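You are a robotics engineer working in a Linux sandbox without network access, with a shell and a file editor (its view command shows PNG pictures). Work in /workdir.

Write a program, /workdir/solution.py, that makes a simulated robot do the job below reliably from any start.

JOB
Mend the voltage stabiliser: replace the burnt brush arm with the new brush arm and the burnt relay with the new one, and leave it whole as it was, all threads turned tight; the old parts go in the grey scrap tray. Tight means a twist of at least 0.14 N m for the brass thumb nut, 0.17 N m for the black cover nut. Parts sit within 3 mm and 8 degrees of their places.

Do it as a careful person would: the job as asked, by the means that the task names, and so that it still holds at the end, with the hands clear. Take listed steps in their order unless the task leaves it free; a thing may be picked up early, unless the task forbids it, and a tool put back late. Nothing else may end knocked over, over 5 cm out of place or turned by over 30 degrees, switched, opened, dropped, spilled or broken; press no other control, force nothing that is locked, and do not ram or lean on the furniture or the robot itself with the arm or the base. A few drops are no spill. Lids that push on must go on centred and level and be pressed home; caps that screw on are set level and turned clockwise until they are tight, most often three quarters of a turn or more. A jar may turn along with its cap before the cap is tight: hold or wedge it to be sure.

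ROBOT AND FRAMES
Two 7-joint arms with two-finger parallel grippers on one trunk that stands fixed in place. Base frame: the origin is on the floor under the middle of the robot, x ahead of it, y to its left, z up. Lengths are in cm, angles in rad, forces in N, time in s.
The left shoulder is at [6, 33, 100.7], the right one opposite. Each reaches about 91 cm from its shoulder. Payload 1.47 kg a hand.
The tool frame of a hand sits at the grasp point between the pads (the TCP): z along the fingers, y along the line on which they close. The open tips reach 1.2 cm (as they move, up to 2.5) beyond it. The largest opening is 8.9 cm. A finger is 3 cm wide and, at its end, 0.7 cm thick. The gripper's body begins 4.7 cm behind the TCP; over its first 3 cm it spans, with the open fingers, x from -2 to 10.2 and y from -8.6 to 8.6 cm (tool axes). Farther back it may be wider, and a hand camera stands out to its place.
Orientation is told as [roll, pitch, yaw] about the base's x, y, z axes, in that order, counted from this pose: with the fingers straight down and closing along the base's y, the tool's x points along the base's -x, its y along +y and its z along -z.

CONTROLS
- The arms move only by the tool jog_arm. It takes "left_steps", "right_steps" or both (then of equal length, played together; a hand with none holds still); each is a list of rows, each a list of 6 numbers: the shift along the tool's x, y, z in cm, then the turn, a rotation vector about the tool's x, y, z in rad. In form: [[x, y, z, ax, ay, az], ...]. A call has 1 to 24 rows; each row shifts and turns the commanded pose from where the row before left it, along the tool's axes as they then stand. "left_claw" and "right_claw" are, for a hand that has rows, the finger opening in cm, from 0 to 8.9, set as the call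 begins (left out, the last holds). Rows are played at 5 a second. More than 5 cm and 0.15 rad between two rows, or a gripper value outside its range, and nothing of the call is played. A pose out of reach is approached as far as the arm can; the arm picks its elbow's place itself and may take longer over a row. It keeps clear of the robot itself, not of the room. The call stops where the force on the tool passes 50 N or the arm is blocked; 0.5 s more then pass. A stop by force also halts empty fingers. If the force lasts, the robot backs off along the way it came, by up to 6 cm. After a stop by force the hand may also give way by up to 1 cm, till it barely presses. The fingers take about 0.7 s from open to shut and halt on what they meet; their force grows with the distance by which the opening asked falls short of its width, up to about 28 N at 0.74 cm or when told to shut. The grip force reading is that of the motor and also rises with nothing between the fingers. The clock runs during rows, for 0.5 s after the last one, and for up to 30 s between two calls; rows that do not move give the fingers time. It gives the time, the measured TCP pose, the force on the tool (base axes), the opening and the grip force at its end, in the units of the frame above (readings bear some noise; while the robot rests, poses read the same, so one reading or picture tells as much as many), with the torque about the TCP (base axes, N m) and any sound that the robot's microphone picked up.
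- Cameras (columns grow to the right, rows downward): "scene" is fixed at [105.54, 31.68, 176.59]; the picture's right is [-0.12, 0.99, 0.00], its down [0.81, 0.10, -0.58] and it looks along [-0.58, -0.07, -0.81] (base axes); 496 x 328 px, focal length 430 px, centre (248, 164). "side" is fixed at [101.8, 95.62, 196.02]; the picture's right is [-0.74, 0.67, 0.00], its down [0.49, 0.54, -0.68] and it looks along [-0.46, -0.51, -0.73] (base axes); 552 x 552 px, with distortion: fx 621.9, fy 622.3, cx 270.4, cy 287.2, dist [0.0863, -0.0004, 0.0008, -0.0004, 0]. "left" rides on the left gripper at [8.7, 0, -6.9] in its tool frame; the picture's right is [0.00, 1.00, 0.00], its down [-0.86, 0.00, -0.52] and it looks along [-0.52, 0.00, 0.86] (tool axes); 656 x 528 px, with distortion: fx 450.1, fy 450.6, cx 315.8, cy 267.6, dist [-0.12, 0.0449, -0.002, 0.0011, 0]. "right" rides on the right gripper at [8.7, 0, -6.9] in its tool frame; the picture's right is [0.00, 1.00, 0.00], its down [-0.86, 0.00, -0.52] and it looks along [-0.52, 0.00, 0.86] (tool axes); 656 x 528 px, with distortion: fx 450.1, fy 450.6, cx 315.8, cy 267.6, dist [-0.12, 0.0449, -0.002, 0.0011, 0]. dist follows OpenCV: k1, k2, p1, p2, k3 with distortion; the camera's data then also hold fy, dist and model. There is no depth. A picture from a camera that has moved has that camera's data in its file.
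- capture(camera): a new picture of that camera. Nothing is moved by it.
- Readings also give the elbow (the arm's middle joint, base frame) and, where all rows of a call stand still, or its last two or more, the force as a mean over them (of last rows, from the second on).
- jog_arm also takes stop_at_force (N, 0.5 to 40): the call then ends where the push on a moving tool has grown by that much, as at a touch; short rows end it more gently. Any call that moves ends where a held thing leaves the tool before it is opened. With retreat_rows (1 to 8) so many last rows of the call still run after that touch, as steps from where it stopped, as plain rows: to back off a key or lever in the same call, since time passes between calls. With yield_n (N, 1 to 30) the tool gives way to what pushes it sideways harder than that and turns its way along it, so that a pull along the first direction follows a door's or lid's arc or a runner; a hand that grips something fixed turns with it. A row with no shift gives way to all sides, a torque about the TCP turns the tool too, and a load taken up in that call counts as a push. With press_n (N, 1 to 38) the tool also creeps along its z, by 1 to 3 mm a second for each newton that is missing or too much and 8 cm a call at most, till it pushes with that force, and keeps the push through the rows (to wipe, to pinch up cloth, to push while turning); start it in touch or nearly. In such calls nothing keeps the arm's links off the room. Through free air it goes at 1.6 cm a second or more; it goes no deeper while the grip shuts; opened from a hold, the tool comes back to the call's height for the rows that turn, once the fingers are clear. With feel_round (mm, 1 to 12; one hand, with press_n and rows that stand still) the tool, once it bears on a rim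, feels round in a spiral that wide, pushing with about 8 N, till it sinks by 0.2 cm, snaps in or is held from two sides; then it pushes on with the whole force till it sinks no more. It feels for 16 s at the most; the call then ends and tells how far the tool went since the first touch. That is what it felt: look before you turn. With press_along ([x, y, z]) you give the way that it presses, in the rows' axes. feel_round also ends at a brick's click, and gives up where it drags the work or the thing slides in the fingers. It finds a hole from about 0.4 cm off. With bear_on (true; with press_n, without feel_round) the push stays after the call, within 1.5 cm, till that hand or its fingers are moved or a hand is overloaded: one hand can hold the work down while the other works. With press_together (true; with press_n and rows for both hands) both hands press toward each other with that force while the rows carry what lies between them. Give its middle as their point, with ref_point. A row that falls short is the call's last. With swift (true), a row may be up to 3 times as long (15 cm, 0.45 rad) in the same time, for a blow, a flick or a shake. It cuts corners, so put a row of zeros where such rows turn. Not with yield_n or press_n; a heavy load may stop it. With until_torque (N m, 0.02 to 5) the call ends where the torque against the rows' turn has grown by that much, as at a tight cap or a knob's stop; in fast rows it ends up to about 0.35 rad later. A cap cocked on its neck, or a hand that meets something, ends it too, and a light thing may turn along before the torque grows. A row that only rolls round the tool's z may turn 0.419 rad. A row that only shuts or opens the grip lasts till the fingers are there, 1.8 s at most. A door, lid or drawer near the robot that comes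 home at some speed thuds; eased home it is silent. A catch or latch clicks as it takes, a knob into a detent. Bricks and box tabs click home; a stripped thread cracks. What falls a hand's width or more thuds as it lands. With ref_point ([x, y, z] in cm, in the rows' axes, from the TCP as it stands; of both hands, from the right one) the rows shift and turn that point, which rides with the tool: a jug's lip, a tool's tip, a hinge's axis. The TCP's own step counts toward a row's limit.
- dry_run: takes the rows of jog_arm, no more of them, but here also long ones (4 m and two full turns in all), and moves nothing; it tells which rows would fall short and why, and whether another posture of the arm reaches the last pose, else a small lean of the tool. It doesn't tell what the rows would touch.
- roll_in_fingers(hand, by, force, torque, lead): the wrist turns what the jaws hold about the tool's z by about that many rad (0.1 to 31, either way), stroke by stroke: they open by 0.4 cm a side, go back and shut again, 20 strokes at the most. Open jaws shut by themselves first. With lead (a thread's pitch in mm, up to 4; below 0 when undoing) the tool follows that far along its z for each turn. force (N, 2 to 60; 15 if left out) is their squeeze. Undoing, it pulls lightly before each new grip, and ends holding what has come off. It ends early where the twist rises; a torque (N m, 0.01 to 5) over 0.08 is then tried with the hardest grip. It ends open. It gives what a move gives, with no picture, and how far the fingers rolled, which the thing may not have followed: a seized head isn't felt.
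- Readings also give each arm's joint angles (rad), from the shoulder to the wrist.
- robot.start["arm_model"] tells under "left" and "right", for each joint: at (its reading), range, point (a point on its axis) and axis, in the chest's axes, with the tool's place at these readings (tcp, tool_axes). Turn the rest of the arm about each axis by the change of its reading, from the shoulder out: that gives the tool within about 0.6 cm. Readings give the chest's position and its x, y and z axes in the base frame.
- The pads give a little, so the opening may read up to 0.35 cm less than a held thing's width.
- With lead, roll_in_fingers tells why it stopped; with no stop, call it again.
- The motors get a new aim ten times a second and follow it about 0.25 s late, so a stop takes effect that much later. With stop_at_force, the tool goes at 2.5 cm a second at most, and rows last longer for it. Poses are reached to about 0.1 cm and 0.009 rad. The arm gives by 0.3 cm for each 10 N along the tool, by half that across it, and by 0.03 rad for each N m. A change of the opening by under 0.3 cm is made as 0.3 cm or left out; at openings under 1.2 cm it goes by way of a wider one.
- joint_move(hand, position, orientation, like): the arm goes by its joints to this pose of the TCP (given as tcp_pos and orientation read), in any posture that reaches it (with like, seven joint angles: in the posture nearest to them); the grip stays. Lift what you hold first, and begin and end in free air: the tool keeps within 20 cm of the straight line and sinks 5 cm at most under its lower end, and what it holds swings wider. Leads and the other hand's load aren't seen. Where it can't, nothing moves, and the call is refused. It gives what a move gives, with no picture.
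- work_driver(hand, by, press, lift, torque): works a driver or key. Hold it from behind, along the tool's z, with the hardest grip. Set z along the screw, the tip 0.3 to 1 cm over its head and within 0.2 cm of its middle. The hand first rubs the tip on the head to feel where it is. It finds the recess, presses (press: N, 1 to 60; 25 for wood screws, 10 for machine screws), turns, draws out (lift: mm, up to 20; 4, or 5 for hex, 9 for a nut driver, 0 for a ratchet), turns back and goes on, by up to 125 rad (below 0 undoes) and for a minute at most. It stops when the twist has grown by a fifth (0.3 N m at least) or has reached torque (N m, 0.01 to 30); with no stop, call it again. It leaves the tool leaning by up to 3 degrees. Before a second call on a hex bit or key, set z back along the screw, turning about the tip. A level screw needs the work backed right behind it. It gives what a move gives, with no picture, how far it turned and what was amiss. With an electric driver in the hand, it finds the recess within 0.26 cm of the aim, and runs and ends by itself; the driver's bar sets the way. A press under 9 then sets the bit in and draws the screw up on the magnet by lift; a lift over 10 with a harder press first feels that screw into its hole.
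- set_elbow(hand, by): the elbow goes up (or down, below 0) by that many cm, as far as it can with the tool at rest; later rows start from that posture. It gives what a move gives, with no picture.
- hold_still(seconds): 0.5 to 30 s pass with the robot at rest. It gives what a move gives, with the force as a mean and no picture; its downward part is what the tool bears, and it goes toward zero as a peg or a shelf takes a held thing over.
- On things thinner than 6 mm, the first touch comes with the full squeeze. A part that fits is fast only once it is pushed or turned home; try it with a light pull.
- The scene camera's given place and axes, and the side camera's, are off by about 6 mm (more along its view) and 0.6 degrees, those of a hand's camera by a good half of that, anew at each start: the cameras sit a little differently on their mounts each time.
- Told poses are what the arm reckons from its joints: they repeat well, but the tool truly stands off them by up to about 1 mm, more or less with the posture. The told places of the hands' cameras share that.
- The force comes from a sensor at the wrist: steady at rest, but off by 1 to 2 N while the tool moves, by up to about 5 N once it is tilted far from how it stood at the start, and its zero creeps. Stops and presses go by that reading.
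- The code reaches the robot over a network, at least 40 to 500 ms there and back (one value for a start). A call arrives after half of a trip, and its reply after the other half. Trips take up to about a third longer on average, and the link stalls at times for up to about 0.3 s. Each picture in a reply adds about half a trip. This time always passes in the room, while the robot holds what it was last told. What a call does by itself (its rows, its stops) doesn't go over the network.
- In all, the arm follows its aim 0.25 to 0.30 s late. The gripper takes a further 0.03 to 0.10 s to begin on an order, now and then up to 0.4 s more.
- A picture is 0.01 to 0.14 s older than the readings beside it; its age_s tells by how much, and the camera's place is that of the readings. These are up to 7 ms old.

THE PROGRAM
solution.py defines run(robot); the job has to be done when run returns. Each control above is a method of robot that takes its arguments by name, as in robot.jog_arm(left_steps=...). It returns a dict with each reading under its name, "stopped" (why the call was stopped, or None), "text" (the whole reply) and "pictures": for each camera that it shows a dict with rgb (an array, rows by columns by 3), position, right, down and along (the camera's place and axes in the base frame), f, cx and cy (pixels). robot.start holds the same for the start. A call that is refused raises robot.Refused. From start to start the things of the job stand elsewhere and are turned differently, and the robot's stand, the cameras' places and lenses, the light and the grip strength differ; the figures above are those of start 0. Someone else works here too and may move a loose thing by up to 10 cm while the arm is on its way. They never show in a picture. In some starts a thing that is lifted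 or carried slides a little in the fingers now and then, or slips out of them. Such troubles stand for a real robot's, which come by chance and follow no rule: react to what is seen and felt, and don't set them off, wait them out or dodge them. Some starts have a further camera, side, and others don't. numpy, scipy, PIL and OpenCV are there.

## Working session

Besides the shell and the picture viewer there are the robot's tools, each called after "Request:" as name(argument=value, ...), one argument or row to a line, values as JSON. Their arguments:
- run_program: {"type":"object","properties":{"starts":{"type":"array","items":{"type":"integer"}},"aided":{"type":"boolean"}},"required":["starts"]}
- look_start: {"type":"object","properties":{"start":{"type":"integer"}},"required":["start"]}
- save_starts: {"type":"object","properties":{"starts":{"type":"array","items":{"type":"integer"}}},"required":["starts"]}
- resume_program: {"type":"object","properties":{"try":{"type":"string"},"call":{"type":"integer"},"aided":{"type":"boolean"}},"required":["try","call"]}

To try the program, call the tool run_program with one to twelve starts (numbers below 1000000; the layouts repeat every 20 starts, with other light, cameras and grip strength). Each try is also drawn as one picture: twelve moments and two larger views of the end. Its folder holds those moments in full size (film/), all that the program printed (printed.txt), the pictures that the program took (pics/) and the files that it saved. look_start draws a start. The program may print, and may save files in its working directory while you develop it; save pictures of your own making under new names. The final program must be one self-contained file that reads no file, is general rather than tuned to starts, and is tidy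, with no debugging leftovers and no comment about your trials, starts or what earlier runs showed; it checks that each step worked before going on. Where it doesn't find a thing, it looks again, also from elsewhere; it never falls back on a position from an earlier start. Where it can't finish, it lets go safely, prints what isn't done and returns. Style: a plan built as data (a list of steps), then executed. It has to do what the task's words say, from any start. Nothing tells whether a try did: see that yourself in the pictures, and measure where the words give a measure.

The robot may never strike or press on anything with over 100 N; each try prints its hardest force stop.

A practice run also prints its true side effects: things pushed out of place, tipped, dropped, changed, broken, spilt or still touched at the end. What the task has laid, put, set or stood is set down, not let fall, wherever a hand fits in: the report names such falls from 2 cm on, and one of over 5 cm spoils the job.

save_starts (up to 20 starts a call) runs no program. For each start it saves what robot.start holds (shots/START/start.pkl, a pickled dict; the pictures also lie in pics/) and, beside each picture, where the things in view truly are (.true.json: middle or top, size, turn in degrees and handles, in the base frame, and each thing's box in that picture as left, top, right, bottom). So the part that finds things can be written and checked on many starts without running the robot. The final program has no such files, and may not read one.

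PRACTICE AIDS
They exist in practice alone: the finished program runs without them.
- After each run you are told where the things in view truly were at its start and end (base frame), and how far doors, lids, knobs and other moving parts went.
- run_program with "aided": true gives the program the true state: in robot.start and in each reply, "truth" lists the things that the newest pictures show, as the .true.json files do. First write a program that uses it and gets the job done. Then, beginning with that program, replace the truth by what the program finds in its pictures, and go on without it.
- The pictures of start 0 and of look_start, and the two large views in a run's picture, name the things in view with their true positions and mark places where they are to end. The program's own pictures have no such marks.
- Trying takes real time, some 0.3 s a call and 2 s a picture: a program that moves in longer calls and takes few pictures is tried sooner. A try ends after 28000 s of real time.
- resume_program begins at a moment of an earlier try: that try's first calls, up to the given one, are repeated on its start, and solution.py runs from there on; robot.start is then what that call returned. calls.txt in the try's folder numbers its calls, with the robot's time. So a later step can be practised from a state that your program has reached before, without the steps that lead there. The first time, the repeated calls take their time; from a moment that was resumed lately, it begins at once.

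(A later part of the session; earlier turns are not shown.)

```bash
cd /workdir && sed -n 1,350p src/f_job.py
```

```text
# ---------------------------------------------------------------- handling the parts

TWISTS = {"brass nut": 0.24, "first cover nut": 0.27, "second cover nut": 0.27}  # N m, well over tight
HANDLES = [grip_from_above(SHAPES["cover"], 10.15, yaw)._replace(opening=3.4) for yaw in (0, np.pi)]
HANDLES += [grip._replace(pose=grip.pose @ Pose([0, 0, 2.2]) @ Pose(0 * UP, rot([0, lean, 0])) @ Pose([0, 0, -2.5]), cost=3)
            for grip in HANDLES for lean in (0.45, -0.45)]

# A way to lay a part down: the quarter turns then left to upright, and the hand's lean with its camera up.
Turning = namedtuple("Turning", "left cost grip grasp lean")


class Job(Bench):
    """The steps of the job. Each can be run again after a trouble, from whatever state that has left."""

    def __init__(self, robot):
        super().__init__(robot)
        self.home = None  # where the stabiliser stood, while it is drawn nearer
        self.holding_down = False
        self.failed_holds = 0
        self.outline = None  # where the camera saw the part in the hand, in the tool's frame
        self.doubts = 0  # how many troubles there were with the present grasp

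    def fits(self, tool, grip, relief, care=1.0):
        """Whether the hand can be at a pose, and come to it from above."""
        hand = self.hand
        return (hand.overreach(tool.raised(4)) <= 0.9 - 0.3 * care and abs(hand.twist_at(tool)) < 3 - 0.2 * care
                and relief.room(tool, grip, care) > 0.27 * care - 0.1 and hand.linkage.ease(tool) > 0.04 + 0.06 * care)

    def strain(self, tool):
        """A cost for how far the wrist is rolled at a pose."""
        return 0.1 * self.hand.twist_at(tool) ** 2

    def choices(self, name, part, *places, care=1.0, worst=np.inf):
        """The grips that fit a part at a pose, best first; the wrist's roll at further places counts too."""
        relief = self.relief(without=name)
        options = HANDLES if name == "cover" else grips(SHAPES[name], part)
        options = [grip for grip in options if grip.cost < worst]
        options.sort(key=lambda grip: grip.cost + sum(self.strain(p @ grip.pose) for p in (part, *places)))
        return (grip for grip in options if self.fits(part @ grip.pose, grip, relief, care))

    def any_grips(self, name, count):
        """The best grips on a loose part, with as much room around the hand as its place allows.

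        The right hand takes over if the part lies too far off for the left one.
        """
        above = pointing_down(*self.middle(name)).raised(7)
        for care in (1.0, 1.0, 0.6, 0.3, 0.0):
            options = list(islice(self.choices(name, self.at[name], care=care), count))
            if options:
                return options
            if self.left.overreach(above) > 0 > self.right.overreach(above):
                self.work_with(self.right)
        raise NoGrip(f"there is no way to grip the {name}")

    def reach(self, name, grip):
        """Brings the open fingers down around a part, after a last look."""
        hand, shape = self.hand, SHAPES[name]
        seen = self.casing() if name in self.fitted else name
        last = self.at[name]
        across = (last @ grip.pose).R[:, 1]
        away = unit(UP - across * across[2])
        above = (last @ grip.pose).shifted(away * (2.8 if name == "cover" else shape.size + 0.8))
        self.descend(above, grip.opening)
        view = self.look()
        if not self.sight(seen, view) and seen == name and likeness(view, shape.marks, last)[0] < 0.2:
            self.find(name)
            if length(self.middle(name) - last @ shape.middle) > 0.6:
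                raise Trouble(f"the {name} is no longer where it was")
            self.at[name] = last
            self.descend(above, grip.opening)
        goal = self.at[name] @ grip.pose
        hand.move(goal.shifted(away * (away @ (hand.pose.p - goal.p))))
        if not hand.feel(goal, 6, 0.4):
            hand.settle(goal)
        elif hand.pose.p[2] > goal.p[2] + 0.3:
            raise Trouble(f"the fingers met something on their way to the {name}")

    def shut_on(self, name, grip):
        hand = self.hand
        hand.claw(0)
        if abs(hand.opening - grip.width + 0.03) > 0.3:
            hand.claw(grip.opening)
            raise Trouble(f"the fingers did not close on the {name}")

    def keep(self, name, grip):
        """Notes that a part is in the hand: squared and centred by the fingers."""
        planned, shape = grip.pose.inverse(), SHAPES[name]
        miss = self.hand.pose.inverse() @ self.middle(name) - planned @ shape.middle
        self.held, self.grip, self.grasp = name, grip, planned.shifted(np.clip(miss, -0.3, 0.3) * [1, 0, 1])
        self.hand.load, self.doubts = grip.width, 0
        self.outline = self.held_outline(self.hand.view(), self.grasp)

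    def take(self, name, grip):
        """Picks a part up."""
        self.reach(name, grip)
        self.shut_on(name, grip)
        self.keep(name, grip)
        self.lift_out(name)

    def lift_out(self, name):
        """Draws the part in the hand straight up, until it is free of its seat."""
        hand, fitted = self.hand, name in self.fitted
        self.fitted.discard(name)
        if hand.feel(hand.pose.raised(SEATS[name].entry + 0.4 if fitted else 1.2), 9, 0.4):
            raise Trouble(f"the {name} is caught")
        sunk = -self.relief().gap(hand.pose @ self.grasp @ SHAPES[name].points, 1.0)
        if name == "cover" and hand.feel(hand.within_reach(hand.pose.raised(max(sunk + 0.8, 0.5))), 12, 0.5):
            raise Trouble(f"the {name} is caught")

    def held_outline(self, view, near):
        """Where a view shows the part in the hand, in the tool's frame; None if it is not clearly seen."""
        shifts = [0, 0, 0], [0, 0, 0.4], [0.3, 0, 0.2], [-0.3, 0, 0.2]
        pose, grade = match([view], SHAPES[self.held], [view.tool @ near.shifted(by) for by in shifts],
                            (0, 2, 4), 0.25, 0.2, view.tool.R)
        return view.tool.inverse() @ pose if grade >= GOOD else None

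    def check_grasp(self, view):
        """Corrects how the part sits in the fingers, if it has slid since they closed on it.

        It is likeliest to slide downwards, and the camera is least sure of a shift along its line of sight.
        """
        before, now = self.outline, self.outline and self.held_outline(view, self.outline)
        if now:
            middle = SHAPES[self.held].middle
            ray, down = unit(before @ middle - LENS.p), view.tool.R[2] * [1, 0, 1]
            likely = 0.25 * np.outer(down, down) + 0.02 * np.diag([1, 0, 1])
            doubt = 0.25 * np.outer(ray, ray) + 0.003 * np.eye(3)
            slide = likely @ np.linalg.solve(likely + doubt, now @ middle - before @ middle)
            if length(slide) > 0.2:
                self.grasp, self.outline = self.grasp.shifted(slide), before.shifted(slide)

    def let_go(self):
        hand, name = self.hand, self.held
        hand.ease_off()
        self.at[name] = hand.pose @ self.grasp
        hand.load, self.held = 0.0, None
        hand.claw(self.grip.opening)

    def landing(self, name, grip, grasp, axes, place, relief):
        """The tool's pose with a part's middle over a place and lowered to rest, and the gap then left under it."""
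        shape = SHAPES[name]
        tool = Pose(place - axes @ (grasp @ shape.middle), axes)
        under_part, under_hand = relief.gap(tool @ grasp @ shape.points, 0.8), relief.room(tool, grip) - 0.2
        return tool.raised(-min(under_part, under_hand)), max(under_part - under_hand, 0.0)

    def set_down(self, goal):
        """Lowers the part in the hand until it rests, near a pose of the tool, and lets it go."""
        hand = self.hand
        self.descend(goal.raised(2.2))
        hand.tare()
        if not hand.feel(goal.raised(0.5), 4, 0.3) and not hand.feel(goal.raised(-1.2)):
            raise Trouble(f"the {self.held} found nothing to rest on")
        self.let_go()

    # ---- parking parts, and standing them up

    def turnings(self, name, options):
        """The ways to lay a part on the bench by leaning the hand, the most upright and the easiest first."""
        shape, flat, ways = SHAPES[name], Relief(self.level, []), []
        for grip, grasp in options:
            up = grasp.R[:, 2]
            first = up if abs(up[1]) < 0.5 else grasp.R[:, np.abs(grasp.R[1]).argmin()]
            for quarters in range(4):
                top = rot([0, quarters * np.pi / 2, 0]) @ first
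                tilt, left = np.arctan2(top[0], -top[2]), round(1 - top @ up)
                spare = np.clip(leeway(shape, top @ grasp.R, np.cross([0, 1, 0], top) @ grasp.R) - 0.35, 0, 0.4)
                for short in {0.0, spare}:
                    lean = tilt - np.clip(tilt, -short, short)
                    if -0.75 < lean < 1.15:
                        drop = self.landing(name, grip, grasp, DOWN @ rot([0, lean, 0]), self.seat(name).p, flat)[1]
                        if drop < 0.02 + 2 * spare:
                            ways.append(Turning(left, grip.cost + abs(lean) + 2 * (drop + short), grip, grasp, lean))
        return sorted(ways, key=lambda way: way[:2])

    def placings(self, name, way, places):
        """The tool's poses that lay a part down in a given way on one of some places."""
        hand, relief, flat = self.hand, self.relief(without=name), Relief(self.level, [])
        for place in places:
            turns = [hand.down_at(place.p, twist).R @ rot([0, way.lean, 0]) for twist in (0, 0.8, -0.8, 1.6, -1.6, 2.4, -2.4)]
            for axes in turns:
                tool, _ = self.landing(name, way.grip, way.grasp, axes, place.p, flat)
                if hand.overreach(tool) > -34 and self.fits(tool, way.grip, relief, 0.6 if self.held else 1.0):
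                    yield tool

    def leads_on(self, name, part, left):
        """Whether a part at a pose can next be seated or, with some quarter turns left, be turned further."""
        if not left:
            return self.seat_grip(name, part, 2.6) is not None
        ways = self.turnings(name, [(grip, grip.pose.inverse()) for grip in self.choices(name, part)])
        return bool(ways) and ways[0].left < left

    def parking(self, name, options):
        """A grip out of some, and the tool's pose that then lays a part on the bench as upright as it can be.

        It looks for a pose from which the next grip gets further: to a more upright pose, or to the seat.
        """
        shape, places = SHAPES[name], self.free_places(name, np.zeros((1, 3)))[::15]
        ways = self.turnings(name, options)
        for way in ways[:6] + ways[6::10]:
            last = way.left == 0 and (shape.period == 0 or name.startswith("burnt"))
            tools = list(islice(self.placings(name, way, places), 1 if last else 75))
            for tool in () if last else tools[::5]:
                lying = at_rest(shape, tool @ way.grasp, 0.7)
                lying = lying.raised(self.level - (lying @ shape.points)[:, 2].min())
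                if self.leads_on(name, lying, way.left):
                    return way.grip, tool
            if tools:
                return way.grip, tools[0]
        raise Trouble(f"there is no way to set the {name} down")

    def park(self):
        """Sets the part in the hand down on a free place of the bench."""
        name = self.held
        if name == "cover":
            goal = self.reserved["cover"].raised(-0.8) @ self.grasp.inverse()
        else:
            _, goal = self.parking(name, [(self.grip, self.grasp)])
        self.set_down(goal)
        pose = self.at[name]
        if name == "cover" or (SHAPES[name].period == 0 and abs(pose.R[2, 2]) > 0.99):
            pose = at_rest(SHAPES[name], pose)
            self.at[name] = pose.raised(self.level - (pose @ SHAPES[name].points)[:, 2].min())
        else:
            self.astray.add(name)
        self.work_with(self.left)

    def stand_up(self, name):
        """Moves a loose part to the open bench, turning it towards upright."""
        options = [(grip, grip.pose.inverse()) for grip in self.any_grips(name, None)]
        self.take(name, options[0][0] if name == "cover" else self.parking(name, options)[0])
        self.park()

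    # ---- taking parts out

    def nut_grip(self, name, twist):
        grip, seat = grip_from_above(SHAPES[name], 0.28), self.seat(name)
        self.at[name] = seat
        return grip._replace(pose=seat.inverse() @ self.hand.down_at(seat @ grip.pose.p, twist))

    def wind_back(self, name, grip, twist, height):
        """Rolls the open fingers back for a new stroke, and keeps them centred on a nut."""
        hand = self.hand
        hand.roll(twist - hand.twist, then=[STILL])
        centred = Pose(self.seat(name) @ grip.pose.p, rot_z(hand.pose.yaw + np.pi) @ DOWN).raised(height)
        if length(centred.p - hand.pose.p) > 0.12:
            hand.move(centred)

    def unscrew(self, name):
        """Turns a nut off its stud, and keeps hold of it."""
        hand, grip = self.hand, self.nut_grip(name, STROKE)
        self.reach(name, grip)
        for stroke in range(14):
            height = min(0.08 * stroke, 0.45)
            if stroke:
                self.wind_back(name, grip, STROKE, height)
            hand.tare()
            self.shut_on(name, grip)
            hand.roll(-STROKE - hand.twist, PITCH, then=[hand.rise(0.2), STILL, STILL, STILL])
            if hand.push[2] > -1.8:
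                hand.jog([hand.rise(0.3), STILL, STILL, STILL])
                if hand.push[2] > -2.5:
                    self.at[name] = hand.pose @ grip.pose.inverse()
                    self.keep(name, grip)
                    self.lift_out(name)
                    return
                hand.jog([hand.rise(-0.3)])
            hand.jog([hand.rise(-0.2)])
            hand.claw(grip.opening)
        raise Trouble(f"the {name} does not come off")

    def hold_pose(self):
        """The side of a wall beside the relay, and the right hand's pose with its finger tips on that wall."""
        hand, chassis, found = self.right, self.at["chassis"], []
        for side, along in ((-1, 6.9), (1, 4.8)):
            for bearing, worth in ((50, 1.0), (130, 1.0), (35, 0.5), (22, 0.3)):
                for tilt in np.radians([60, 68, 52]):
                    roll = -side * np.pi / 2 * (1 if bearing < 90 else -1)
                    R = leaning(chassis.yaw + side * np.radians(bearing) + np.pi, tilt, roll)
                    lowest = min((R @ [0, y, tip_reach(0)] for y in (-0.6, 0.6)), key=lambda p: p[2])
                    pose = Pose(chassis @ [along, side * 5.85, WALL_TOP] - lowest, R)
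                    ease = min(hand.linkage.ease(pose), hand.linkage.ease(pose.raised(9)), 0.6)
                    found.append((worth * ease * (1 if side < 0 else 0.25), side, pose))
        found = sorted((f for f in found if f[0] > 0), key=lambda f: -f[0])
        if not found:
            raise Trouble("the right hand cannot reach the chassis")
        return found[2 * (self.failed_holds // 2) % len(found)][1:]

    def stand_by(self, pose):
        """Takes the left hand aside from a pose, to leave room for the right one."""
        self.travel(pose.shifted([0, 14, 0]).at_height(self.level + 20))

    def hold_down(self, pose):
        hand = self.right
        self.holding_down = True
        hand.claw(0)
        hand.swing(pose.raised(9))
        hand.move(pose.raised(1.5), pace=2.0)
        hand.settle(pose.raised(1.5))
        hand.tare()
        if not hand.feel(pose.raised(-0.8), 4) or abs(hand.pose.p[2] - pose.p[2]) > 0.6:
            raise Trouble("the right hand missed the chassis")
        hand.bear(30)

    def release_chassis(self):
        hand = self.right
        if self.holding_down:
            hand.relax()
            hand.move(hand.pose.raised(10), pace=1.5)
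            hand.swing(self.rest(hand))
            self.holding_down = False

    def unplug(self, name):
        """Pulls a relay out of its socket while the right hand holds the chassis down."""
        hand = self.hand
        side, pose = self.hold_pose()
        grip = grip_from_above(SHAPES[name], 1.0, side * np.pi / 2)._replace(width=2.8, opening=3.8)
        self.at[name] = self.seat(name)
        self.stand_by(self.at[name] @ grip.pose)
        self.failed_holds += 1
        self.hold_down(pose)
        self.travel((self.at[name] @ grip.pose).raised(12), grip.opening)
        self.reach(name, grip)
        hand.tare()
        start = hand.pose.p[2]
        self.shut_on(name, grip)
        self.keep(name, grip)
        for _ in range(12):
            hand.jog([hand.rise(0.15)] * 2 + [STILL] * 3)
            if hand.pose.p[2] > start + 1.1 and hand.push[2] > -3:
                self.fitted.discard(name)
                hand.move(hand.pose.raised(8), pace=2.0)
                self.stand_by(hand.pose)
                return self.release_chassis()
            if hand.push[2] < -41:
                break
        raise Trouble(f"the {name} does not come out")

    def fetch(self, name):
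        """Gets a part into the hand, off its seat or from wherever it lies."""
        if self.held == name:
            return
        self.find(name, STROKE - 0.6 if name in TWISTS and name in self.fitted else None)
        if name in self.fitted and name in TWISTS:
            return self.unscrew(name)
        if name in self.fitted and SEATS[name] is RELAY_SEAT:
            return self.unplug(name)
        self.take(name, self.any_grips(name, 1)[0])
```

```bash
cd /workdir && sed -n 350,700p src/f_job.py
```

```text
    def take_off(self, name):
        """Takes a part off the stabiliser and sets it on the bench."""
        self.fetch(name)
        self.park()

    def scrap_pose(self):
        """The tool's pose that lays the part in the hand on a free part of the scrap tray's floor."""
        hand, relief, tray, shape = self.hand, self.relief(), self.at["scrap tray"], SHAPES[self.held]
        bearing, found = hand.linkage.bearing(tray.p), []
        for tilt in np.radians([0, 12, 24, 36, 46, 55, 63]):
            for twist in (0, np.pi / 2, -np.pi / 2):
                axes = leaning(bearing, tilt, np.pi + twist)
                for shift in lattice(3, 1.0):
                    tool, _ = self.landing(self.held, self.grip, self.grasp, axes, tray @ shift, relief)
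                    part = tray.inverse() @ tool @ self.grasp @ shape.points
                    spare = (SHAPES["scrap tray"].high - np.abs(part))[:, :2].min()
                    if spare > 1.2 and part[:, 2].min() < 2.1 and hand.overreach(tool.raised(5)) <= 0.6:
                        crowding = max(3 - length(shift), 0) * 0.15 + max(2.2 - spare, 0)
                        found.append((tilt + 0.2 * abs(twist) + part[:, 2].min() + crowding, tool))
        for _, tool in sorted(found, key=lambda f: f[0]):
            if hand.linkage.ease(tool) > 0.1:
                return tool
        raise Trouble("there is no way into the scrap tray")

    def scrap(self, name):
        """Lays a burnt part in the scrap tray, unless it has come to lie where no hand fits in there."""
        try:
            self.fetch(name)
        except NoGrip:
            if (np.abs(self.at["scrap tray"].inverse() @ self.middle(name)) > [6, 5, 3]).any():
                raise
            return self.work_with(self.left)
        self.check_grasp(self.hand.view())
        self.find("scrap tray", 0.0)
        self.descend(self.scrap_pose().raised(4))
        last = self.at["scrap tray"]
        if not self.sight("scrap tray", self.look(), 13) or self.at["scrap tray"].away(last) > 0.6:
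            self.find("scrap tray", 0.0)
        self.set_down(self.scrap_pose())
        lying = upright(*self.middle(name), self.at[name].yaw).at_height(self.level + 0.7)
        self.at[name] = lying.shifted(-lying.R @ SHAPES[name].middle * [1, 1, 0])
        self.work_with(self.left)

    # ---- putting parts in

    def seating(self, name, grip, grasp, relief, care):
        """The tool's pose that has a part on its seat, if there is room for the hand."""
        turns = np.arange(0, 2 * np.pi, np.pi / 6) if SHAPES[name].period == 0 else [0.0]
        tools = sorted((self.seat(name).turned(turn) @ grasp.inverse() for turn in turns), key=self.strain)
        return next((tool for tool in tools if self.fits(tool, grip, relief, care)), None)

    def seat_grip(self, name, part, worst):
        """The best grip with which an upright part can be taken from a pose and seated, if there is one."""
        relief, seats = self.relief(without=name), [self.seat(name)] * bool(SHAPES[name].period)
        options = self.choices(name, part, *seats, worst=worst) if part.tilt < 0.3 or name == "cover" else ()
        return next((grip for grip in options if self.seating(name, grip, grip.pose.inverse(), relief, 1.0)), None)

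    def fetch_for_seat(self, name):
        """Gets a part into the hand in a grip with which it can be seated, and gives the tool's pose for that."""
        for _ in range(8):
            if self.held != name:
                self.find(name)
            if self.held == name or name in self.fitted:
                self.fetch(name)
                relief = self.relief()
                planned = self.seating(name, self.grip, self.grasp, relief, 0.7)
                planned = planned or self.seating(name, self.grip, self.grasp, relief, 0.0)
                if planned:
                    return planned
                self.park()
                continue
            grip = self.seat_grip(name, self.at[name], 4.4)
            if grip:
                self.take(name, grip)
            else:
                self.stand_up(name)
        raise Trouble(f"the {name} cannot be held the right way")

    def present(self, name):
        """Brings a part to just above its seat. Gives the tool's pose with the part seated."""
        hand, entry = self.hand, 8.8 if name == "cover" else SEATS[name].entry
        if not self.held and "cover" not in self.astray and self.at["cover"].away(self.at["chassis"]) > 15:
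            self.find("chassis")
        elif not self.held and name != "cover":
            self.find("cover")
        planned = self.fetch_for_seat(name)
        seated = self.seat(name).inverse() @ planned @ self.grasp
        self.travel(planned.raised(entry + 1.4))
        if name != "cover" and not self.sight(self.casing(), self.look(), 13):
            self.find("chassis")
        self.descend((self.seat(name) @ seated @ self.grasp.inverse()).raised(entry + 1.4))
        view = hand.view()
        self.check_grasp(view)
        if name != "cover":
            self.sight(self.casing(), view.hide(view.tool @ self.grasp @ SHAPES[name].points))
        goal = self.seat(name) @ seated @ self.grasp.inverse()
        hand.move(goal.raised(entry + 0.5), pace=0.5)
        hand.settle(goal.raised(entry + 0.5))
        hand.tare()
        return goal

    def thread_on(self, goal, depth):
        """Lowers a part over its studs, feeling round where it catches. Tells whether it got to within a depth."""
        hand = self.hand
        for _ in range(3):
            hand.feel(hand.pose.at_height(goal.p[2] - 0.4), 3.5, 0.12 if hand.pose.p[2] < goal.p[2] + 3 else 0.25)
            for options in ({}, {"feel_round": 4}):
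                caught = hand.pose.p[2]
                if caught - goal.p[2] < depth:
                    return True
                hand.press(7, 0.4 if options else 1, **options)
                if hand.pose.p[2] < caught - 0.3:
                    break
            else:
                return False
            hand.ease_off()
        return hand.pose.p[2] - goal.p[2] < depth

    def leave_fitted(self, name):
        self.let_go()
        self.fitted.add(name)
        self.at[name] = self.seat(name)

    def proud(self, name):
        """How much higher a fitted part stands than it does when home, as the finger tips feel it."""
        top = self.seat(name) @ (SHAPES[name].high * UP)
        return self.touch(top, self.seat(name).yaw) - top[2]

    def put_on(self, name):
        """Puts the cover over its studs, or the brush arm over its stud and pin."""
        hand = self.hand
        goal = self.present(name)
        if not self.thread_on(goal, 0.35 if name == "cover" else 1.2):
            raise Trouble(f"the {name} does not go over its stud")
        hub = hand.pose @ self.grasp
        for turn in (0.07, -0.07, 0.14, -0.14, None):
            if hand.pose.p[2] - goal.p[2] < 0.35:
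                return self.leave_fitted(name)
            if turn is None:
                raise Trouble(f"the {name} does not go over its pin")
            hand.move((hub.turned(turn) @ self.grasp.inverse()).raised(0.3))
            hand.feel(hand.pose.at_height(goal.p[2] - 0.4), 4)

    def screw_on(self, name):
        """Puts a nut on its stud and turns it tight."""
        hand = self.hand
        if name not in self.fitted:
            goal = self.present(name)
            if not self.thread_on(goal, SEATS[name].entry - 0.3):
                raise Trouble(f"the {name} does not go over its stud")
            self.leave_fitted(name)
            hand.move(hand.pose.raised(2.5))
        else:
            self.find(name)
        grip = self.nut_grip(name, -STROKE)
        self.reach(name, grip._replace(pose=grip.pose.raised(0.4)))
        for stroke in range(10):
            if stroke:
                self.wind_back(name, grip, -STROKE, max(0.45 - 0.08 * stroke, 0.05))
            self.shut_on(name, grip)
            hand.jog([hand.rise(-0.1)] * (stroke == 0))
            risen = hand.roll(STROKE - hand.twist, PITCH, until_torque=0.12)
            hand.claw(grip.opening)
            if risen and stroke > 2:
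                break
        self.wind_back(name, grip, 0.0, 0.05)
        for _ in range(3):
            reply = self.robot.roll_in_fingers(hand="left", by=12, force=28, torque=TWISTS[name], lead=10 * PITCH)
            if "torque asked" in (hand.read(reply) or ""):
                break
            self.wind_back(name, grip, 0.0, 0.05)
        else:
            self.take_off(name)
            self.astray.add(name)
            raise Trouble(f"the {name} does not get tight")
        if self.proud(name) > 0.25:
            self.fetch(name)
            raise Trouble(f"the {name} is tight before it is down")

    def plug_in(self, name):
        """Puts a relay's blades into the socket and presses it home."""
        hand = self.hand
        if name in self.fitted and not self.held:
            self.find(name)
        else:
            goal = self.present(name)
            hand.feel(goal, 3, 0.1)
            for reach in (2, 4, 4):
                if hand.pose.p[2] - goal.p[2] > 0.6:
                    hand.press(8, 0.4, feel_round=reach)
                    hand.ease_off()
            if hand.pose.p[2] - goal.p[2] > 0.68:
                raise Trouble(f"the {name} does not find its slots")
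            hand.bear(36, goal.p[2] - 0.2)
            hand.relax()
            self.leave_fitted(name)
        if self.proud(name) > 0.15:
            hand.tare()
            hand.bear(40)
            hand.relax()
            if self.proud(name) > 0.22:
                self.fetch(name)
                raise Trouble(f"the {name} is not home")

    # ---- the stabiliser as a whole

    def slide(self, goal):
        """Draws the closed stabiliser over the bench by its handle."""
        hand, grip = self.hand, next(self.choices("cover", self.at["cover"], worst=1), HANDLES[0])
        self.reach("cover", grip)
        self.shut_on("cover", grip)
        start = hand.pose
        hand.jog([hand.rise(0.3), STILL])
        hand.feel(start.shifted((goal.p - self.at["cover"].p) * [1, 1, 0]).raised(0.3), 32, 0.3)
        hand.jog([hand.rise(-0.3), STILL])
        hand.claw(grip.opening)
        self.update("cover", self.at["cover"].shifted((hand.pose.p - start.p) * [1, 1, 0]))
        self.find("cover")
        if self.at["cover"].away(goal) > 1:
            raise Trouble("the stabiliser did not slide to its place")

    def make_room(self):
        """Draws the stabiliser within reach if it is not, and chooses a place for its cover."""
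        hand = self.hand
        self.find("cover")
        cover = self.at["cover"]
        tools = [pointing_down(*(cover @ p)) for p in ([7, 4, 16], [-7, -4, 16], [0, 0, 24])]
        shift = max((hand.within_reach(tool).p - tool.p for tool in tools), key=length)
        if shift.any():
            self.home = self.home or cover
            self.slide(cover.shifted(shift + 0.7 * unit(shift)))
        places = self.free_places("cover", block((-8.6, 8.6), (-6.1, 6.1), (0,), 2))
        if not places:
            raise Trouble("there is no free place for the cover")
        self.reserved["cover"] = places[0]

    def put_back(self):
        if self.home:
            self.find("cover")
            self.slide(self.home)

    def recover(self):
        """Frees both hands after a trouble, and notes a part that has left the fingers."""
        hand, name = self.hand, self.held
        width, hand.load = hand.load, 0.0
        hand.relax()
        hand.jog([STILL] * 3)
        if name and (hand.opening < 0.4 or name in self.fitted):
            self.held = None
            if name not in self.fitted:
                self.at[name] = hand.pose @ self.grasp
                self.astray.add(name)
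            hand.claw(self.grip.opening)
        elif name:
            hand.load = hand.opening
            self.grip = self.grip._replace(width=width)
        hand.feel(hand.within_reach(hand.pose.raised(3)), 15, 0.5)
        if self.holding_down:
            self.stand_by(hand.pose)
            self.release_chassis()
        if hand.swivel > 0.9:
            self.straighten()
        self.doubts += 1
        if self.held and (self.doubts > 1 or hand is self.right):
            self.park()
        self.work_with(self.left)

    def withdraw(self):
        """Takes the empty hand away from the bench."""
        if self.held:
            self.park()
        self.travel(self.rest(self.hand), 8.9)


PLAN = [
    ("survey",),
    ("calibrate",),
    ("find_spares",),
    ("make_room",),
    ("take_off", "first cover nut"),
    ("take_off", "second cover nut"),
    ("take_off", "cover"),
    ("inspect",),
    ("take_off", "brass nut"),
    ("scrap", "burnt arm"),
    ("put_on", "new arm"),
    ("screw_on", "brass nut"),
    ("scrap", "burnt relay"),
    ("plug_in", "new relay"),
    ("put_on", "cover"),
    ("screw_on", "first cover nut"),
    ("screw_on", "second cover nut"),
    ("put_back",),
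    ("withdraw",),
]
TRIES = 6


def attempt(job, step, *names):
    """Runs a step until it works. Gives None, or the last trouble."""
    trouble = None
    for _ in range(TRIES):
        try:
            if trouble:
                job.recover()
            getattr(job, step)(*names)
            return None
        except Exception as caught:
            trouble = caught
    return trouble


def run(robot):
    job = Job(robot)
    for index, step in enumerate(PLAN):
        trouble = attempt(job, *step)
        if trouble:
            print(f"Stopped: {trouble}. Not done:", "; ".join(" ".join(s).replace("_", " ") for s in PLAN[index:]))
            attempt(job, "recover")
            attempt(job, "withdraw")
            return
    print("The stabiliser is mended and closed.")
```

```bash
cd /workdir && cat src/b_vision.py
```

```text
# ---------------------------------------------------------------- pictures


def ramp(value, low, high):
    return np.clip((value - low) / (high - low), 0, 1)


def cue_picture(name, rgb):
    """How much each pixel looks like a material, from 0 to 1."""
    r, g, b = cv2.split(rgb)
    total = r + g + b
    warm, yellow = (r - g) / (total + 40), (g - b) / (total + 40)
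    if name == "red":
        return ramp(warm - 1.5 * np.maximum(yellow, 0), 0.02, 0.2)
    if name == "green":
        return ramp(np.minimum(-warm, yellow + 0.05), 0.03, 0.12)
    if name == "yellow":
        return ramp(np.minimum(yellow, 2 * warm + 0.16), 0.08, 0.16)
    if name == "brass":
        return np.maximum(cue_picture("yellow", rgb), ramp(g / g.max(), 0.93, 0.99) * ramp(yellow, 0.0, 0.03))
    if name == "brown":
        return ramp(warm + yellow, 0.11, 0.19)
    if name == "cool":
        return ramp(warm + yellow, 0.06, 0.0) * ramp(-warm, 0.1, 0.05)
    if name == "white":
        return ramp(total, 180, 360) * ramp(np.abs(warm), 0.06, 0.03) * ramp(np.abs(yellow - 0.015), 0.06, 0.035)
    if name == "soot":
        return ramp(yellow, 0.04, 0.018) * ramp(warm, -0.005, 0.02) * ramp(warm, 0.14, 0.09) * ramp(total, 600, 350)
    if name == "wood":
        return ramp(warm + yellow, 0.02, 0.05) * ramp(warm, 0.2, 0.15) * ramp(total, 420, 340)
    raise KeyError(name)


def block(x, y, z, gap=np.inf):
    """Points on a box that is given by its three ranges: its corners, and more if they are too far apart."""
    lines = [np.linspace(r[0], r[-1], max(len(r), int(np.ptp(r) / gap) + 2)) for r in (x, y, z)]
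    points = np.stack(np.meshgrid(*lines, indexing="ij"), -1).reshape(-1, 3)
    return points[((points == points[0]) | (points == points[-1])).any(1)]


def drum(x, y, z, radius, count=16):
    """Points on the rims of an upright cylinder."""
    a = np.arange(count) * 2 * np.pi / count
    return np.array([[x + radius * np.cos(t), y + radius * np.sin(t), h] for t in a for h in z])


def tip_reach(opening):
    """How far the finger tips stand beyond the TCP."""
    return float(np.interp(opening, [0, 1.3, 2.3, 3.5, 5, 7, 8.9], [2.5, 2.55, 2.56, 2.5, 2.33, 1.9, 1.25]))


def finger_blocks(opening, side):
    """Convex bodies, in tool axes, that enclose one finger and its link."""
    tip, inner = tip_reach(opening), opening / 2
    pad = block((-1.6, 1.6), side * (inner + np.array([-0.03, 0.8])), (tip + 0.1, tip - 4.2))
    back = block((-1.6, 1.6), side * (inner + np.array([0.3, 1.5])), (tip - 1.2, tip - 4.2))
    joint = block((-1.9, 1.9), side * (inner + np.array([0.3, 2.3])), (tip - 3.3, tip - 4.2))
    link = block((-1.9, 1.9), side * (inner + np.array([0.3, 4.6])), (-4.7,))
    return pad, back, np.r_[joint, link]


class View:
    """One picture with its camera; `mount` corrects the camera's told place, and `gain` its colours."""

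    def __init__(self, picture, mount=None, gain=1.0):
        self.rgb = np.minimum(np.asarray(picture["rgb"]) * gain, 255.0 * np.min(gain)).astype(np.float32)
        u, _, vt = np.linalg.svd(np.array([picture[k] for k in ("right", "down", "along")], float).T)
        self.told = Pose(picture["position"], u @ vt)
        self.focal = np.array([picture["f"], picture.get("fy", picture["f"])])
        self.centre = np.array([picture["cx"], picture["cy"]])
        self.dist = np.array(picture.get("dist", np.zeros(5)), float)
        self.mount = np.zeros(6) if mount is None else mount
        self.tool = None
        self.cues = {}
        self.clear = np.zeros(self.rgb.shape[:2], np.uint8)
        self.clear[3:-3, 3:-3] = 1

    @property
    def camera(self):
        return self.told.nudged(self.mount)

    def hide(self, corners):
        """Leaves out the part of the picture that a convex body covers."""
        cv2.fillConvexPoly(self.clear, cv2.convexHull(self.project(corners).astype(np.int32)), 0)
        return self

    def hide_fingers(self, tool, opening):
        self.tool = tool
        for side in (-1, 1):
            for corners in finger_blocks(opening, side):
                self.hide(tool @ corners)
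        return self

    def project(self, points, camera=None):
        camera = camera or self.camera
        local = (points - camera.p) @ camera.R
        depth = np.maximum(local[..., 2], 0.5)
        x, y = np.clip(local[..., 0] / depth, -1.3, 1.3), np.clip(local[..., 1] / depth, -1.3, 1.3)
        k1, k2, p1, p2, k3 = self.dist
        r2 = x * x + y * y
        gain = 1 + r2 * (k1 + r2 * (k2 + r2 * k3))
        bent = [x * gain + 2 * p1 * x * y + p2 * (r2 + 2 * x * x),
                y * gain + 2 * p2 * x * y + p1 * (r2 + 2 * y * y)]
        return np.stack(bent, -1) * self.focal + self.centre

    def cue(self, name):
        """The picture of a material; "-name" gives its opposite."""
        if name not in self.cues:
            self.cues[name] = (1 - self.cue(name[1:]) if name[0] == "-"
                               else cue_picture(name, cv2.GaussianBlur(self.rgb, (0, 0), 0.8)))
        return self.cues[name]

    @staticmethod
    def sample(picture, pixels):
        grid = pixels.reshape(-1, 2).astype(np.float32)
        grid = np.pad(grid, ((0, 1024 - len(grid) % 1024), (0, 0))).reshape(-1, 1024, 2)
        values = cv2.remap(picture, grid, None, cv2.INTER_LINEAR, borderMode=cv2.BORDER_REPLICATE)
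        values = values.reshape(-1, *picture.shape[2:])[:pixels.size // 2]
        return values.reshape(pixels.shape[:-1] + picture.shape[2:])

    def sees(self, pixels):
        return self.sample(self.clear, pixels) > 0

    def materials(self, cues, pixels):
        """For each sample (the last axis but one), how much its pixel looks like its material."""
        values = np.zeros(pixels.shape[:-1])
        for cue in set(cues) - {""}:
            values[..., cues == cue] = self.sample(self.cue(cue), pixels[..., cues == cue, :])
        return values


# ---------------------------------------------------------------- edge models


class Samples:
    """Points on a thing, each with a tangent, the side that is outside, and a material.

    On an edge, the material is the one that lies inside ("": any contrast). A sample counts only
    while both its `facing` directions face the camera, and never behind one of the `solids`.
    """

    def __init__(self, *pieces, solids=()):
        self.pieces, self.solids = pieces, solids
        self.points, self.tangents, self.outward, self.facing, self.cue = (
            np.concatenate(column) for column in zip(*pieces))

    def shown(self, view, pose, shifts=np.zeros(3)):
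        eye = pose.inverse() @ view.camera.p
        eyes = eye - shifts @ pose.R
        shown = True
        for facing in self.facing.swapaxes(0, 1):
            shown = shown & (eyes @ facing.T >= np.sum(self.points * facing, 1))
        for corners in self.solids:
            ends = (corners[[0, -1], None] - self.points) / (eye - self.points + 1e-9)
            enters, leaves = ends.min(0).max(1), ends.max(0).min(1)
            shown &= (enters > leaves) | (enters < 0.01)
        return shown


def spots(cue, points, facing=0.0, also=0.0, tangent=0.0, outward=0.0):
    points = np.array(points, float)

    def each(v):
        return np.broadcast_to(np.array(v, float), points.shape)

    return (points, each(tangent), each(outward), np.stack([each(facing), each(also)], 1),
            np.array([cue] * len(points), object))


def line(a, b, gap):
    """Points between two ends, and their direction."""
    a, b = np.array(a, float), np.array(b, float)
    span = length(b - a)
    margin = min(0.12 / span, 0.2)
    return a + np.linspace(margin, 1 - margin, max(3, int(span / gap)))[:, None] * (b - a), (b - a) / span


def spokes(count, offset=0.5):
    """Level unit vectors all round."""
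    a = (np.arange(count) + offset) * 2 * np.pi / count
    return np.c_[np.cos(a), np.sin(a), 0 * a]


def edge(a, b, outward, cue="", facing=0.0, gap=0.2):
    points, tangent = line(a, b, gap)
    return spots(cue, points, facing, 0.0, tangent, outward)


def rectangle(x, y, z, cue="", facing=0, gap=0.2, corner=0.0):
    """A level rectangle; with `facing` 1 only its near sides count, with -1 its far sides."""
    (x0, x1), (y0, y1) = x, y
    sides = [((x0 + corner, y0), (x1 - corner, y0), (0, -1, 0)), ((x0 + corner, y1), (x1 - corner, y1), (0, 1, 0)),
             ((x0, y0 + corner), (x0, y1 - corner), (-1, 0, 0)), ((x1, y0 + corner), (x1, y1 - corner), (1, 0, 0))]
    return [edge((*a, z), (*b, z), out, cue, facing * np.array(out), gap) for a, b, out in sides]


def circle(x, y, z, radius, cue="", facing=0, count=32):
    """A level circle; with `facing` 1 only its near half counts, with -1 its far half."""
    out = spokes(count)
    return spots(cue, [x, y, z] + radius * out, facing * out, 0.0, np.cross(UP, out), out)


def on_face(normal, *pieces):
    """The same samples, counting only while a face is turned towards the camera."""
    return [(p, t, o, np.stack([f[:, 0], np.broadcast_to(normal, p.shape)], 1), c) for p, t, o, f, c in pieces]


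def ridge(points, tangent, one, other, cue, sharp=True):
    """Samples where two faces meet: an outline while only one is in view, and a crease while both are."""
    pieces = [spots(cue, points, s * one, -s * other, tangent, one + other) for s in (1, -1)]
    return pieces + [spots("", points, one, other, tangent, one + other)] * sharp


def box_ridges(ranges, cue, gap):
    pieces, axes = [], np.eye(3)
    for along, i, j in ((0, 1, 2), (1, 2, 0), (2, 0, 1)):
        for a, b in ((0, 0), (0, 1), (1, 0), (1, 1)):
            ends = [ranges[i][a] * axes[i] + ranges[j][b] * axes[j] + t * axes[along] for t in ranges[along]]
            pieces += ridge(*line(*ends, gap), (2 * a - 1) * axes[i], (2 * b - 1) * axes[j], cue)
    return pieces


def drum_ridges(radius, foot, top, cue, count):
    out = spokes(count)
    pieces = ridge(radius * out + foot * UP, np.cross(UP, out), -UP, out, cue)
    pieces += ridge(radius * out + top * UP, np.cross(UP, out), UP, out, cue)
    for z in line(foot * UP, top * UP, 5.0 / count)[0]:
        pieces += ridge(radius * out + z, UP, spokes(count, 0), spokes(count, 1), cue, False)
    return pieces


def halo(pieces, inside, outside):
    """Marks of a material just inside the outline that some ridges make, and of its absence outside."""
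    marks = []
    for points, tangents, outward, facing, cue in pieces:
        if cue[0]:
            outward = outward / np.linalg.norm(outward, axis=1)[:, None]
            marks += [(points - inside * outward, tangents, outward, facing, cue),
                      (points + outside * outward, tangents, outward, facing, "-" + cue)]
    return marks


def trace(view, edges, pose, reach):
    """Looks across each visible edge sample for the edge in the picture.

    Gives the samples' indices, the pixels found, the normals and the edges' strengths.
    """
    pixels = view.project(pose @ edges.points)
    index = np.flatnonzero(edges.shown(view, pose) & view.sees(pixels))
    if not len(index):
        return index, np.zeros((0, 2)), np.zeros((0, 2)), np.zeros(0)
    points, pixels, cues = edges.points[index], pixels[index], edges.cue[index]
    along = view.project(pose @ (points + 0.05 * edges.tangents[index])) - pixels
    along /= np.linalg.norm(along, axis=1)[:, None] + 1e-9
    normals = along[:, ::-1] * [1, -1]
    outside = view.project(pose @ (points + 0.05 * edges.outward[index])) - pixels
    normals *= np.where(np.sum(normals * outside, 1) < 0, -1, 1)[:, None]
    offsets = np.arange(-reach - 2, reach + 2.01, 0.5)
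    grid = pixels[:, None] + offsets[:, None] * normals[:, None]
    colours = sum(view.sample(view.rgb, grid + k * along[:, None]) for k in (-1.3, 0, 1.3)) / 3
    colours = gaussian_filter1d(colours, 1.2, axis=1)
    slope = np.linalg.norm(colours[:, 2:] - colours[:, :-2], axis=2)
    strength = slope / (np.linalg.norm(colours[:, 1:-1], axis=2) + 60)
    material = np.pad(view.materials(cues, grid.swapaxes(0, 1)).T, ((0, 0), (3, 3)), mode="edge")
    merit = np.minimum(strength, 0.1) + 0.1 * strength
    merit *= np.clip(0.25 + 1.5 * (material[:, :-8] - material[:, 8:]), 0, 1)
    peak = np.zeros_like(slope, bool)
    peak[:, 1:-1] = (slope[:, 1:-1] > slope[:, :-2]) & (slope[:, 1:-1] >= slope[:, 2:])
    inner = offsets[1:-1]
    merit *= peak * (np.abs(inner) <= reach) * view.sees(grid[:, 1:-1]) / (1 + (inner / reach) ** 2)
    best = np.clip(merit.argmax(1), 1, len(inner) - 2)
    rows = np.arange(len(index))
    before, top, after = (slope[rows, best + k] for k in (-1, 0, 1))
    shift = inner[best] + 0.25 * np.clip((before - after) / np.minimum(before - 2 * top + after, -1e-6), -1, 1)
    weight = ramp(strength[rows, best], 0.008, 0.04) * (merit[rows, best] > 0)
    return index, pixels + shift[:, None] * normals, normals, weight


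def fit(views, edges, pose, free=(0, 1, 5), reaches=(8, 5, 3, 2), axes=None, calibrate=False):
    """Moves an edge model onto the edges in the views.

    `free` lists the shifts (0 to 2) and turns (3 to 5) that may change, along the base's axes or
    the given ones. With `calibrate` the views' camera mount is corrected along with it.
    Gives the pose, how well edges support it (from 0 to 1, mostly by its least certain direction),
    and the share of the samples that is visible.
    """
    free = list(free)
    axes = np.eye(3) if axes is None else axes
    count = len(free) + 6 * calibrate
    scale = np.where(np.r_[free, np.arange(6 * calibrate)] < 3, 1.0, 0.1)

    def moved(x):
        step = np.zeros(6)
        step[free] = x[:len(free)]
        return Pose(pose.p + axes @ step[:3], rot(axes @ step[3:]) @ pose.R)

    def misses(x):
        thing, gaps = moved(x), []
        for view, (index, found, normals, _) in zip(views, traces):
            camera = view.told.nudged(view.mount + (x[-6:] if calibrate else 0))
            gaps.append(np.sum(normals * (view.project(thing @ edges.points[index], camera) - found), 1))
        return np.concatenate(gaps)

    for reach in reaches:
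        traces = [trace(view, edges, pose, reach) for view in views]
        strength = np.concatenate([t[3] for t in traces])
        if strength.sum() < 6:
            return pose, 0.0, 0.0
        base = misses(np.zeros(count))
        J = np.array([(misses(step) - base) / 1e-3 for step in np.diag(scale) * 1e-3]).T
        x = np.zeros(count)
        for spread in np.geomspace(reach, max(0.5, reach / 6), 6):
            weight = strength / (1 + ((base + J @ x) / spread) ** 2) ** 2
            x = -np.linalg.solve(J.T @ (J * weight[:, None]) + 2.0 * np.eye(count), J.T @ (weight * base))
        pose = moved(x * scale)
        if calibrate:
            views[0].mount += (x * scale)[-6:]
    hits = np.minimum(2 * strength, 1) * (np.abs(base + J @ x) < 1.2)
    J = J[:, [k for k, axis in enumerate(free) if k < 2 or axis == 5]]
    total = J.T @ J
    total += 0.01 * np.diag(np.diag(total)) + 1e-6 * np.eye(len(total))
    total[:2, :2] += 0.004 * np.trace(total[:2, :2]) * np.eye(2)
    weakest = np.linalg.eigvals(np.linalg.solve(total, J.T @ (J * hits[:, None]))).real.min()
    visible = len(hits) / sum(edges.shown(view, pose).sum() for view in views)
    return pose, 0.7 * weakest + 0.3 * hits.mean(), visible


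def support(views, edges, pose):
    """How many of a model's samples lie on an edge in the views, less a little for each one that does not."""
    total = 0.0
    for view in views:
        index, found, normals, strength = trace(view, edges, pose, 2)
        misses = np.sum(normals * (view.project(pose @ edges.points[index]) - found), 1)
        total += np.sum(np.minimum(2 * strength, 1) * (np.abs(misses) < 1.5) - 0.35)
    return total


def likeness(view, marks, pose, shifts=np.zeros((1, 3)), seen=0.0):
    """How well the materials match a thing at a pose and at shifts of it, from -1 to 1."""
    shown = marks.shown(view, pose, shifts)
    used = shown.any(0)
    shown, cues = shown[:, used], marks.cue[used]
    pixels = view.project(pose @ marks.points[used] + shifts[:, None])
    counted = view.sees(pixels) & shown
    values = (2 * view.materials(cues, pixels) - 1) * counted
    scores = [(values[:, g].sum(1) + 0.2) / (np.maximum(counted[:, g].sum(1), seen * shown[:, g].sum(1)) + 0.5)
              for g in (cues == cue for cue in sorted(set(cues)))]
    return (np.mean(scores, 0) + np.min(scores, 0)) / 2


def best_two(values):
    """The mean of the two highest values along the first axis: a thing may be hidden in the other views."""
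    return np.sort(values, 0)[-2:].mean(0)


def search(views, shape, places, turns, keep):
    """The likeliest poses of a thing, with its origin at one of the places and turned in one of the ways."""
    found = []
    for pose in turns:
        score = best_two([likeness(view, shape.marks, pose, places, 0.8) for view in views])
        found += [(score[k], pose.shifted(places[k])) for k in np.argsort(-score)[:max(8, 60 // len(turns))]]
    chosen = []
    for score, pose in sorted(found, key=lambda f: -f[0]):
        if score > 0 and all(pose.away(c) > shape.size / 4 or length(rotvec(c.R.T @ pose.R)) > 0.3 for c in chosen):
            chosen.append(pose)
        if len(chosen) == keep:
            break
    return chosen


def headings(shape, pose):
    """A pose turned about the vertical in small steps, as far as that makes the thing look different."""
    period = shape.period if abs(pose.R[2, 2]) > 0.99 else 2 * np.pi
    return [pose.turned(yaw) for yaw in np.arange(0, max(period, 0.1) - 0.01, np.pi / 18)]


def ends_swapped(shape, pose, axis=UP):
    """A thing after half a turn about an axis through its middle."""
    R = rot(np.pi * axis) @ pose.R
    return Pose(pose @ shape.middle - R @ shape.middle, R)


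def match(views, shape, starts, free=(0, 1, 5), slack=0.3, seen=0.3, axes=None, alike=(-0.6, 0.2)):
    """The best fit from some starting poses that are off by about `slack`, with its grade from 0 to 1.

    The grade drops where less than the share `seen` of the thing is in the pictures, and over the
    range `alike` of its likeness.
    """
    best = (None, 0.0)
    for start in starts:
        spins = shape.period == 0 and abs(start.R[2, 2]) > 0.9
        reach = np.clip(slack * views[0].focal[0] / length(views[0].camera.p - start.p), 3, 24)
        pose, share, visible = fit(views, shape.edges, start, [axis for axis in free if axis != 5 or not spins],
                                   np.geomspace(reach, 2, 5).round(), axes)
        looks = best_two([likeness(view, shape.marks, pose)[0] for view in views])
        grade = share * min(visible / seen, 1) * ramp(looks, *alike)
        if grade > best[1] and abs(pose.p[2] - start.p[2]) < max(1.5 * slack, 1):
            best = (pose, grade)
    return best


def around(pose, by):
    """A pose and four others beside it."""
    return [pose.shifted([x, y, 0]) for x, y in ((0, 0), (by, 0), (-by, 0), (0, by), (0, -by))]


def lattice(span, step, heights=(0.0,)):
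    steps = np.arange(-int(span / step), int(span / step) + 1) * step
    return np.stack(np.meshgrid(steps, steps, heights), -1).reshape(-1, 3)


NEARBY = lattice(0.8, 0.4, (-0.5, 0, 0.5))


def spot(view, shape, seed, span, free=(0, 1, 5), vacant=None):
    """The best fit of a thing that stands like a seed and within a span of it, at a place that is `vacant`."""
    shifts = lattice(span, shape.size / 9)
    shifts = shifts[view.sees(view.project(seed.p + shifts)) | (np.linalg.norm(shifts, axis=1) < 2 * shape.size)]
    if vacant:
        shifts = shifts[vacant(seed.p + shifts)]
    starts = search([view], shape, shifts, headings(shape, seed), 6) if len(shifts) else []
    starts += [ends_swapped(shape, start) for start in starts[:3] if shape.period > np.pi]
    pose, _ = match([view], shape, starts, free, shape.size / 6, 0.7, alike=(-0.2, 0.5))
    starts = around(pose, shape.size / 12) if pose else []
    return match([view], shape, starts, free, shape.size / 12, 0.7, alike=(-0.2, 0.5))


def patches(views, cue, places, radius):
    """How much the views show a patch of a material, and of about a radius, at each of some places."""
    scores = []
    for view in views:
        pixels = view.project(places)
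        blur = radius * view.focal[0] / length(view.camera.p - places.mean(0))
        near, far = (gaussian_filter(view.cue(cue)[::2, ::2], share * blur) for share in (0.5, 2))
        scores.append(view.sample(near - 0.8 * far, pixels / 2) * view.sees(pixels))
    return best_two(scores)


def blobs(views, shape, places, keep=10):
    """Places close around those of some places at which a small part may lie."""
    score, chosen = patches(views, shape.cue, places, 0.5), []
    while len(chosen) < keep and score.max() > 0.08:
        chosen.append(places[score.argmax()])
        score[np.linalg.norm(places - chosen[-1], axis=1) < 1.6] = 0
    return (np.reshape(chosen, (-1, 1, 3)) + NEARBY).reshape(-1, 3)


def hunt(views, shape, places):
    """The best fit of a part that lies on any of its sides, with its middle at one of the places."""
    starts = []
    for R in shape.rests if len(places) else ():
        turns = [Pose(-pose.R @ shape.middle, pose.R) for pose in headings(shape, Pose(0 * UP, R))]
        starts += search(views, shape, places, turns, max(20 // len(shape.rests), 2))
    pose, _ = match(views, shape, starts, range(6), max(shape.size / 6, 0.45), 0.6, alike=(-0.2, 0.5))
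    return refit(views, shape, pose) if pose else (None, 0.0)


def refit(views, shape, pose):
    """The best fit near a pose, with the part's ends and faces also tried the other way round."""
    best = partial(match, views, shape, free=range(6), seen=0.6, alike=(-0.2, 0.5))
    if shape.period:
        return best(around(pose, 0.2) + [ends_swapped(shape, pose, axis) for axis in pose.R.T])
    overturned = ends_swapped(shape, pose, pose.R[:, 0])
    fits = [best(around(start, 0.2) + [start.shifted(0.3 * s * start.R[:, 2]) for s in (1, -1)])
            for start in (pose, overturned)]
    return max(fits, key=lambda m: support(views, shape.edges, m[0]) if m[0] else -np.inf)


def lettering(view, face, pose):
    """The fine print on a grid of points that covers a thing's top; None if the view does not show it."""
    pixels = view.project(pose @ face)
    if unit(pose.inverse() @ view.camera.p - face.mean((0, 1)))[2] < 0.25 or view.sees(pixels).mean() < 0.9:
        return None
    grey = view.sample(view.rgb, pixels).sum(2) + 30
    return cv2.GaussianBlur(grey, (0, 0), 1) / cv2.GaussianBlur(grey, (0, 0), 5) - 1


def right_way_round(views, shape, pose, face, label):
    """Of the poses in which a plain box looks the same, the one in which its top shows a known label."""
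    def agreement(candidate):
        prints = [lettering(view, face, candidate) for view in views]
        return max((cv2.matchTemplate(p, label[4:-4, 4:-4], cv2.TM_CCOEFF_NORMED).max() for p in prints if p is not None),
                   default=0.2)

    return max([pose] + [ends_swapped(shape, pose, axis) for axis in pose.R.T], key=agreement)


def finger_gain(view):
    """The gain for each colour that brings the fingers in a hand's view to a neutral dark grey."""
    fingers = cv2.erode(1 - view.clear, np.ones((35, 35), np.uint8)) > 0
    pixels = view.rgb[fingers]
    return 39 / pixels[pixels.sum(1) <= np.percentile(pixels.sum(1), 70)].mean(0)


def room_view(picture):
    """A view of a fixed camera, balanced on the floor and walls."""
    pixels = np.asarray(picture["rgb"], float).reshape(-1, 3)
    grey = pixels[(np.ptp(pixels, axis=1) < 0.2 * pixels.max(1)) & (pixels.max(1) > np.median(pixels.max(1)))]
    return View(picture, gain=[166, 166, 176] / grey.mean(0) if len(grey) else 1.0)
```

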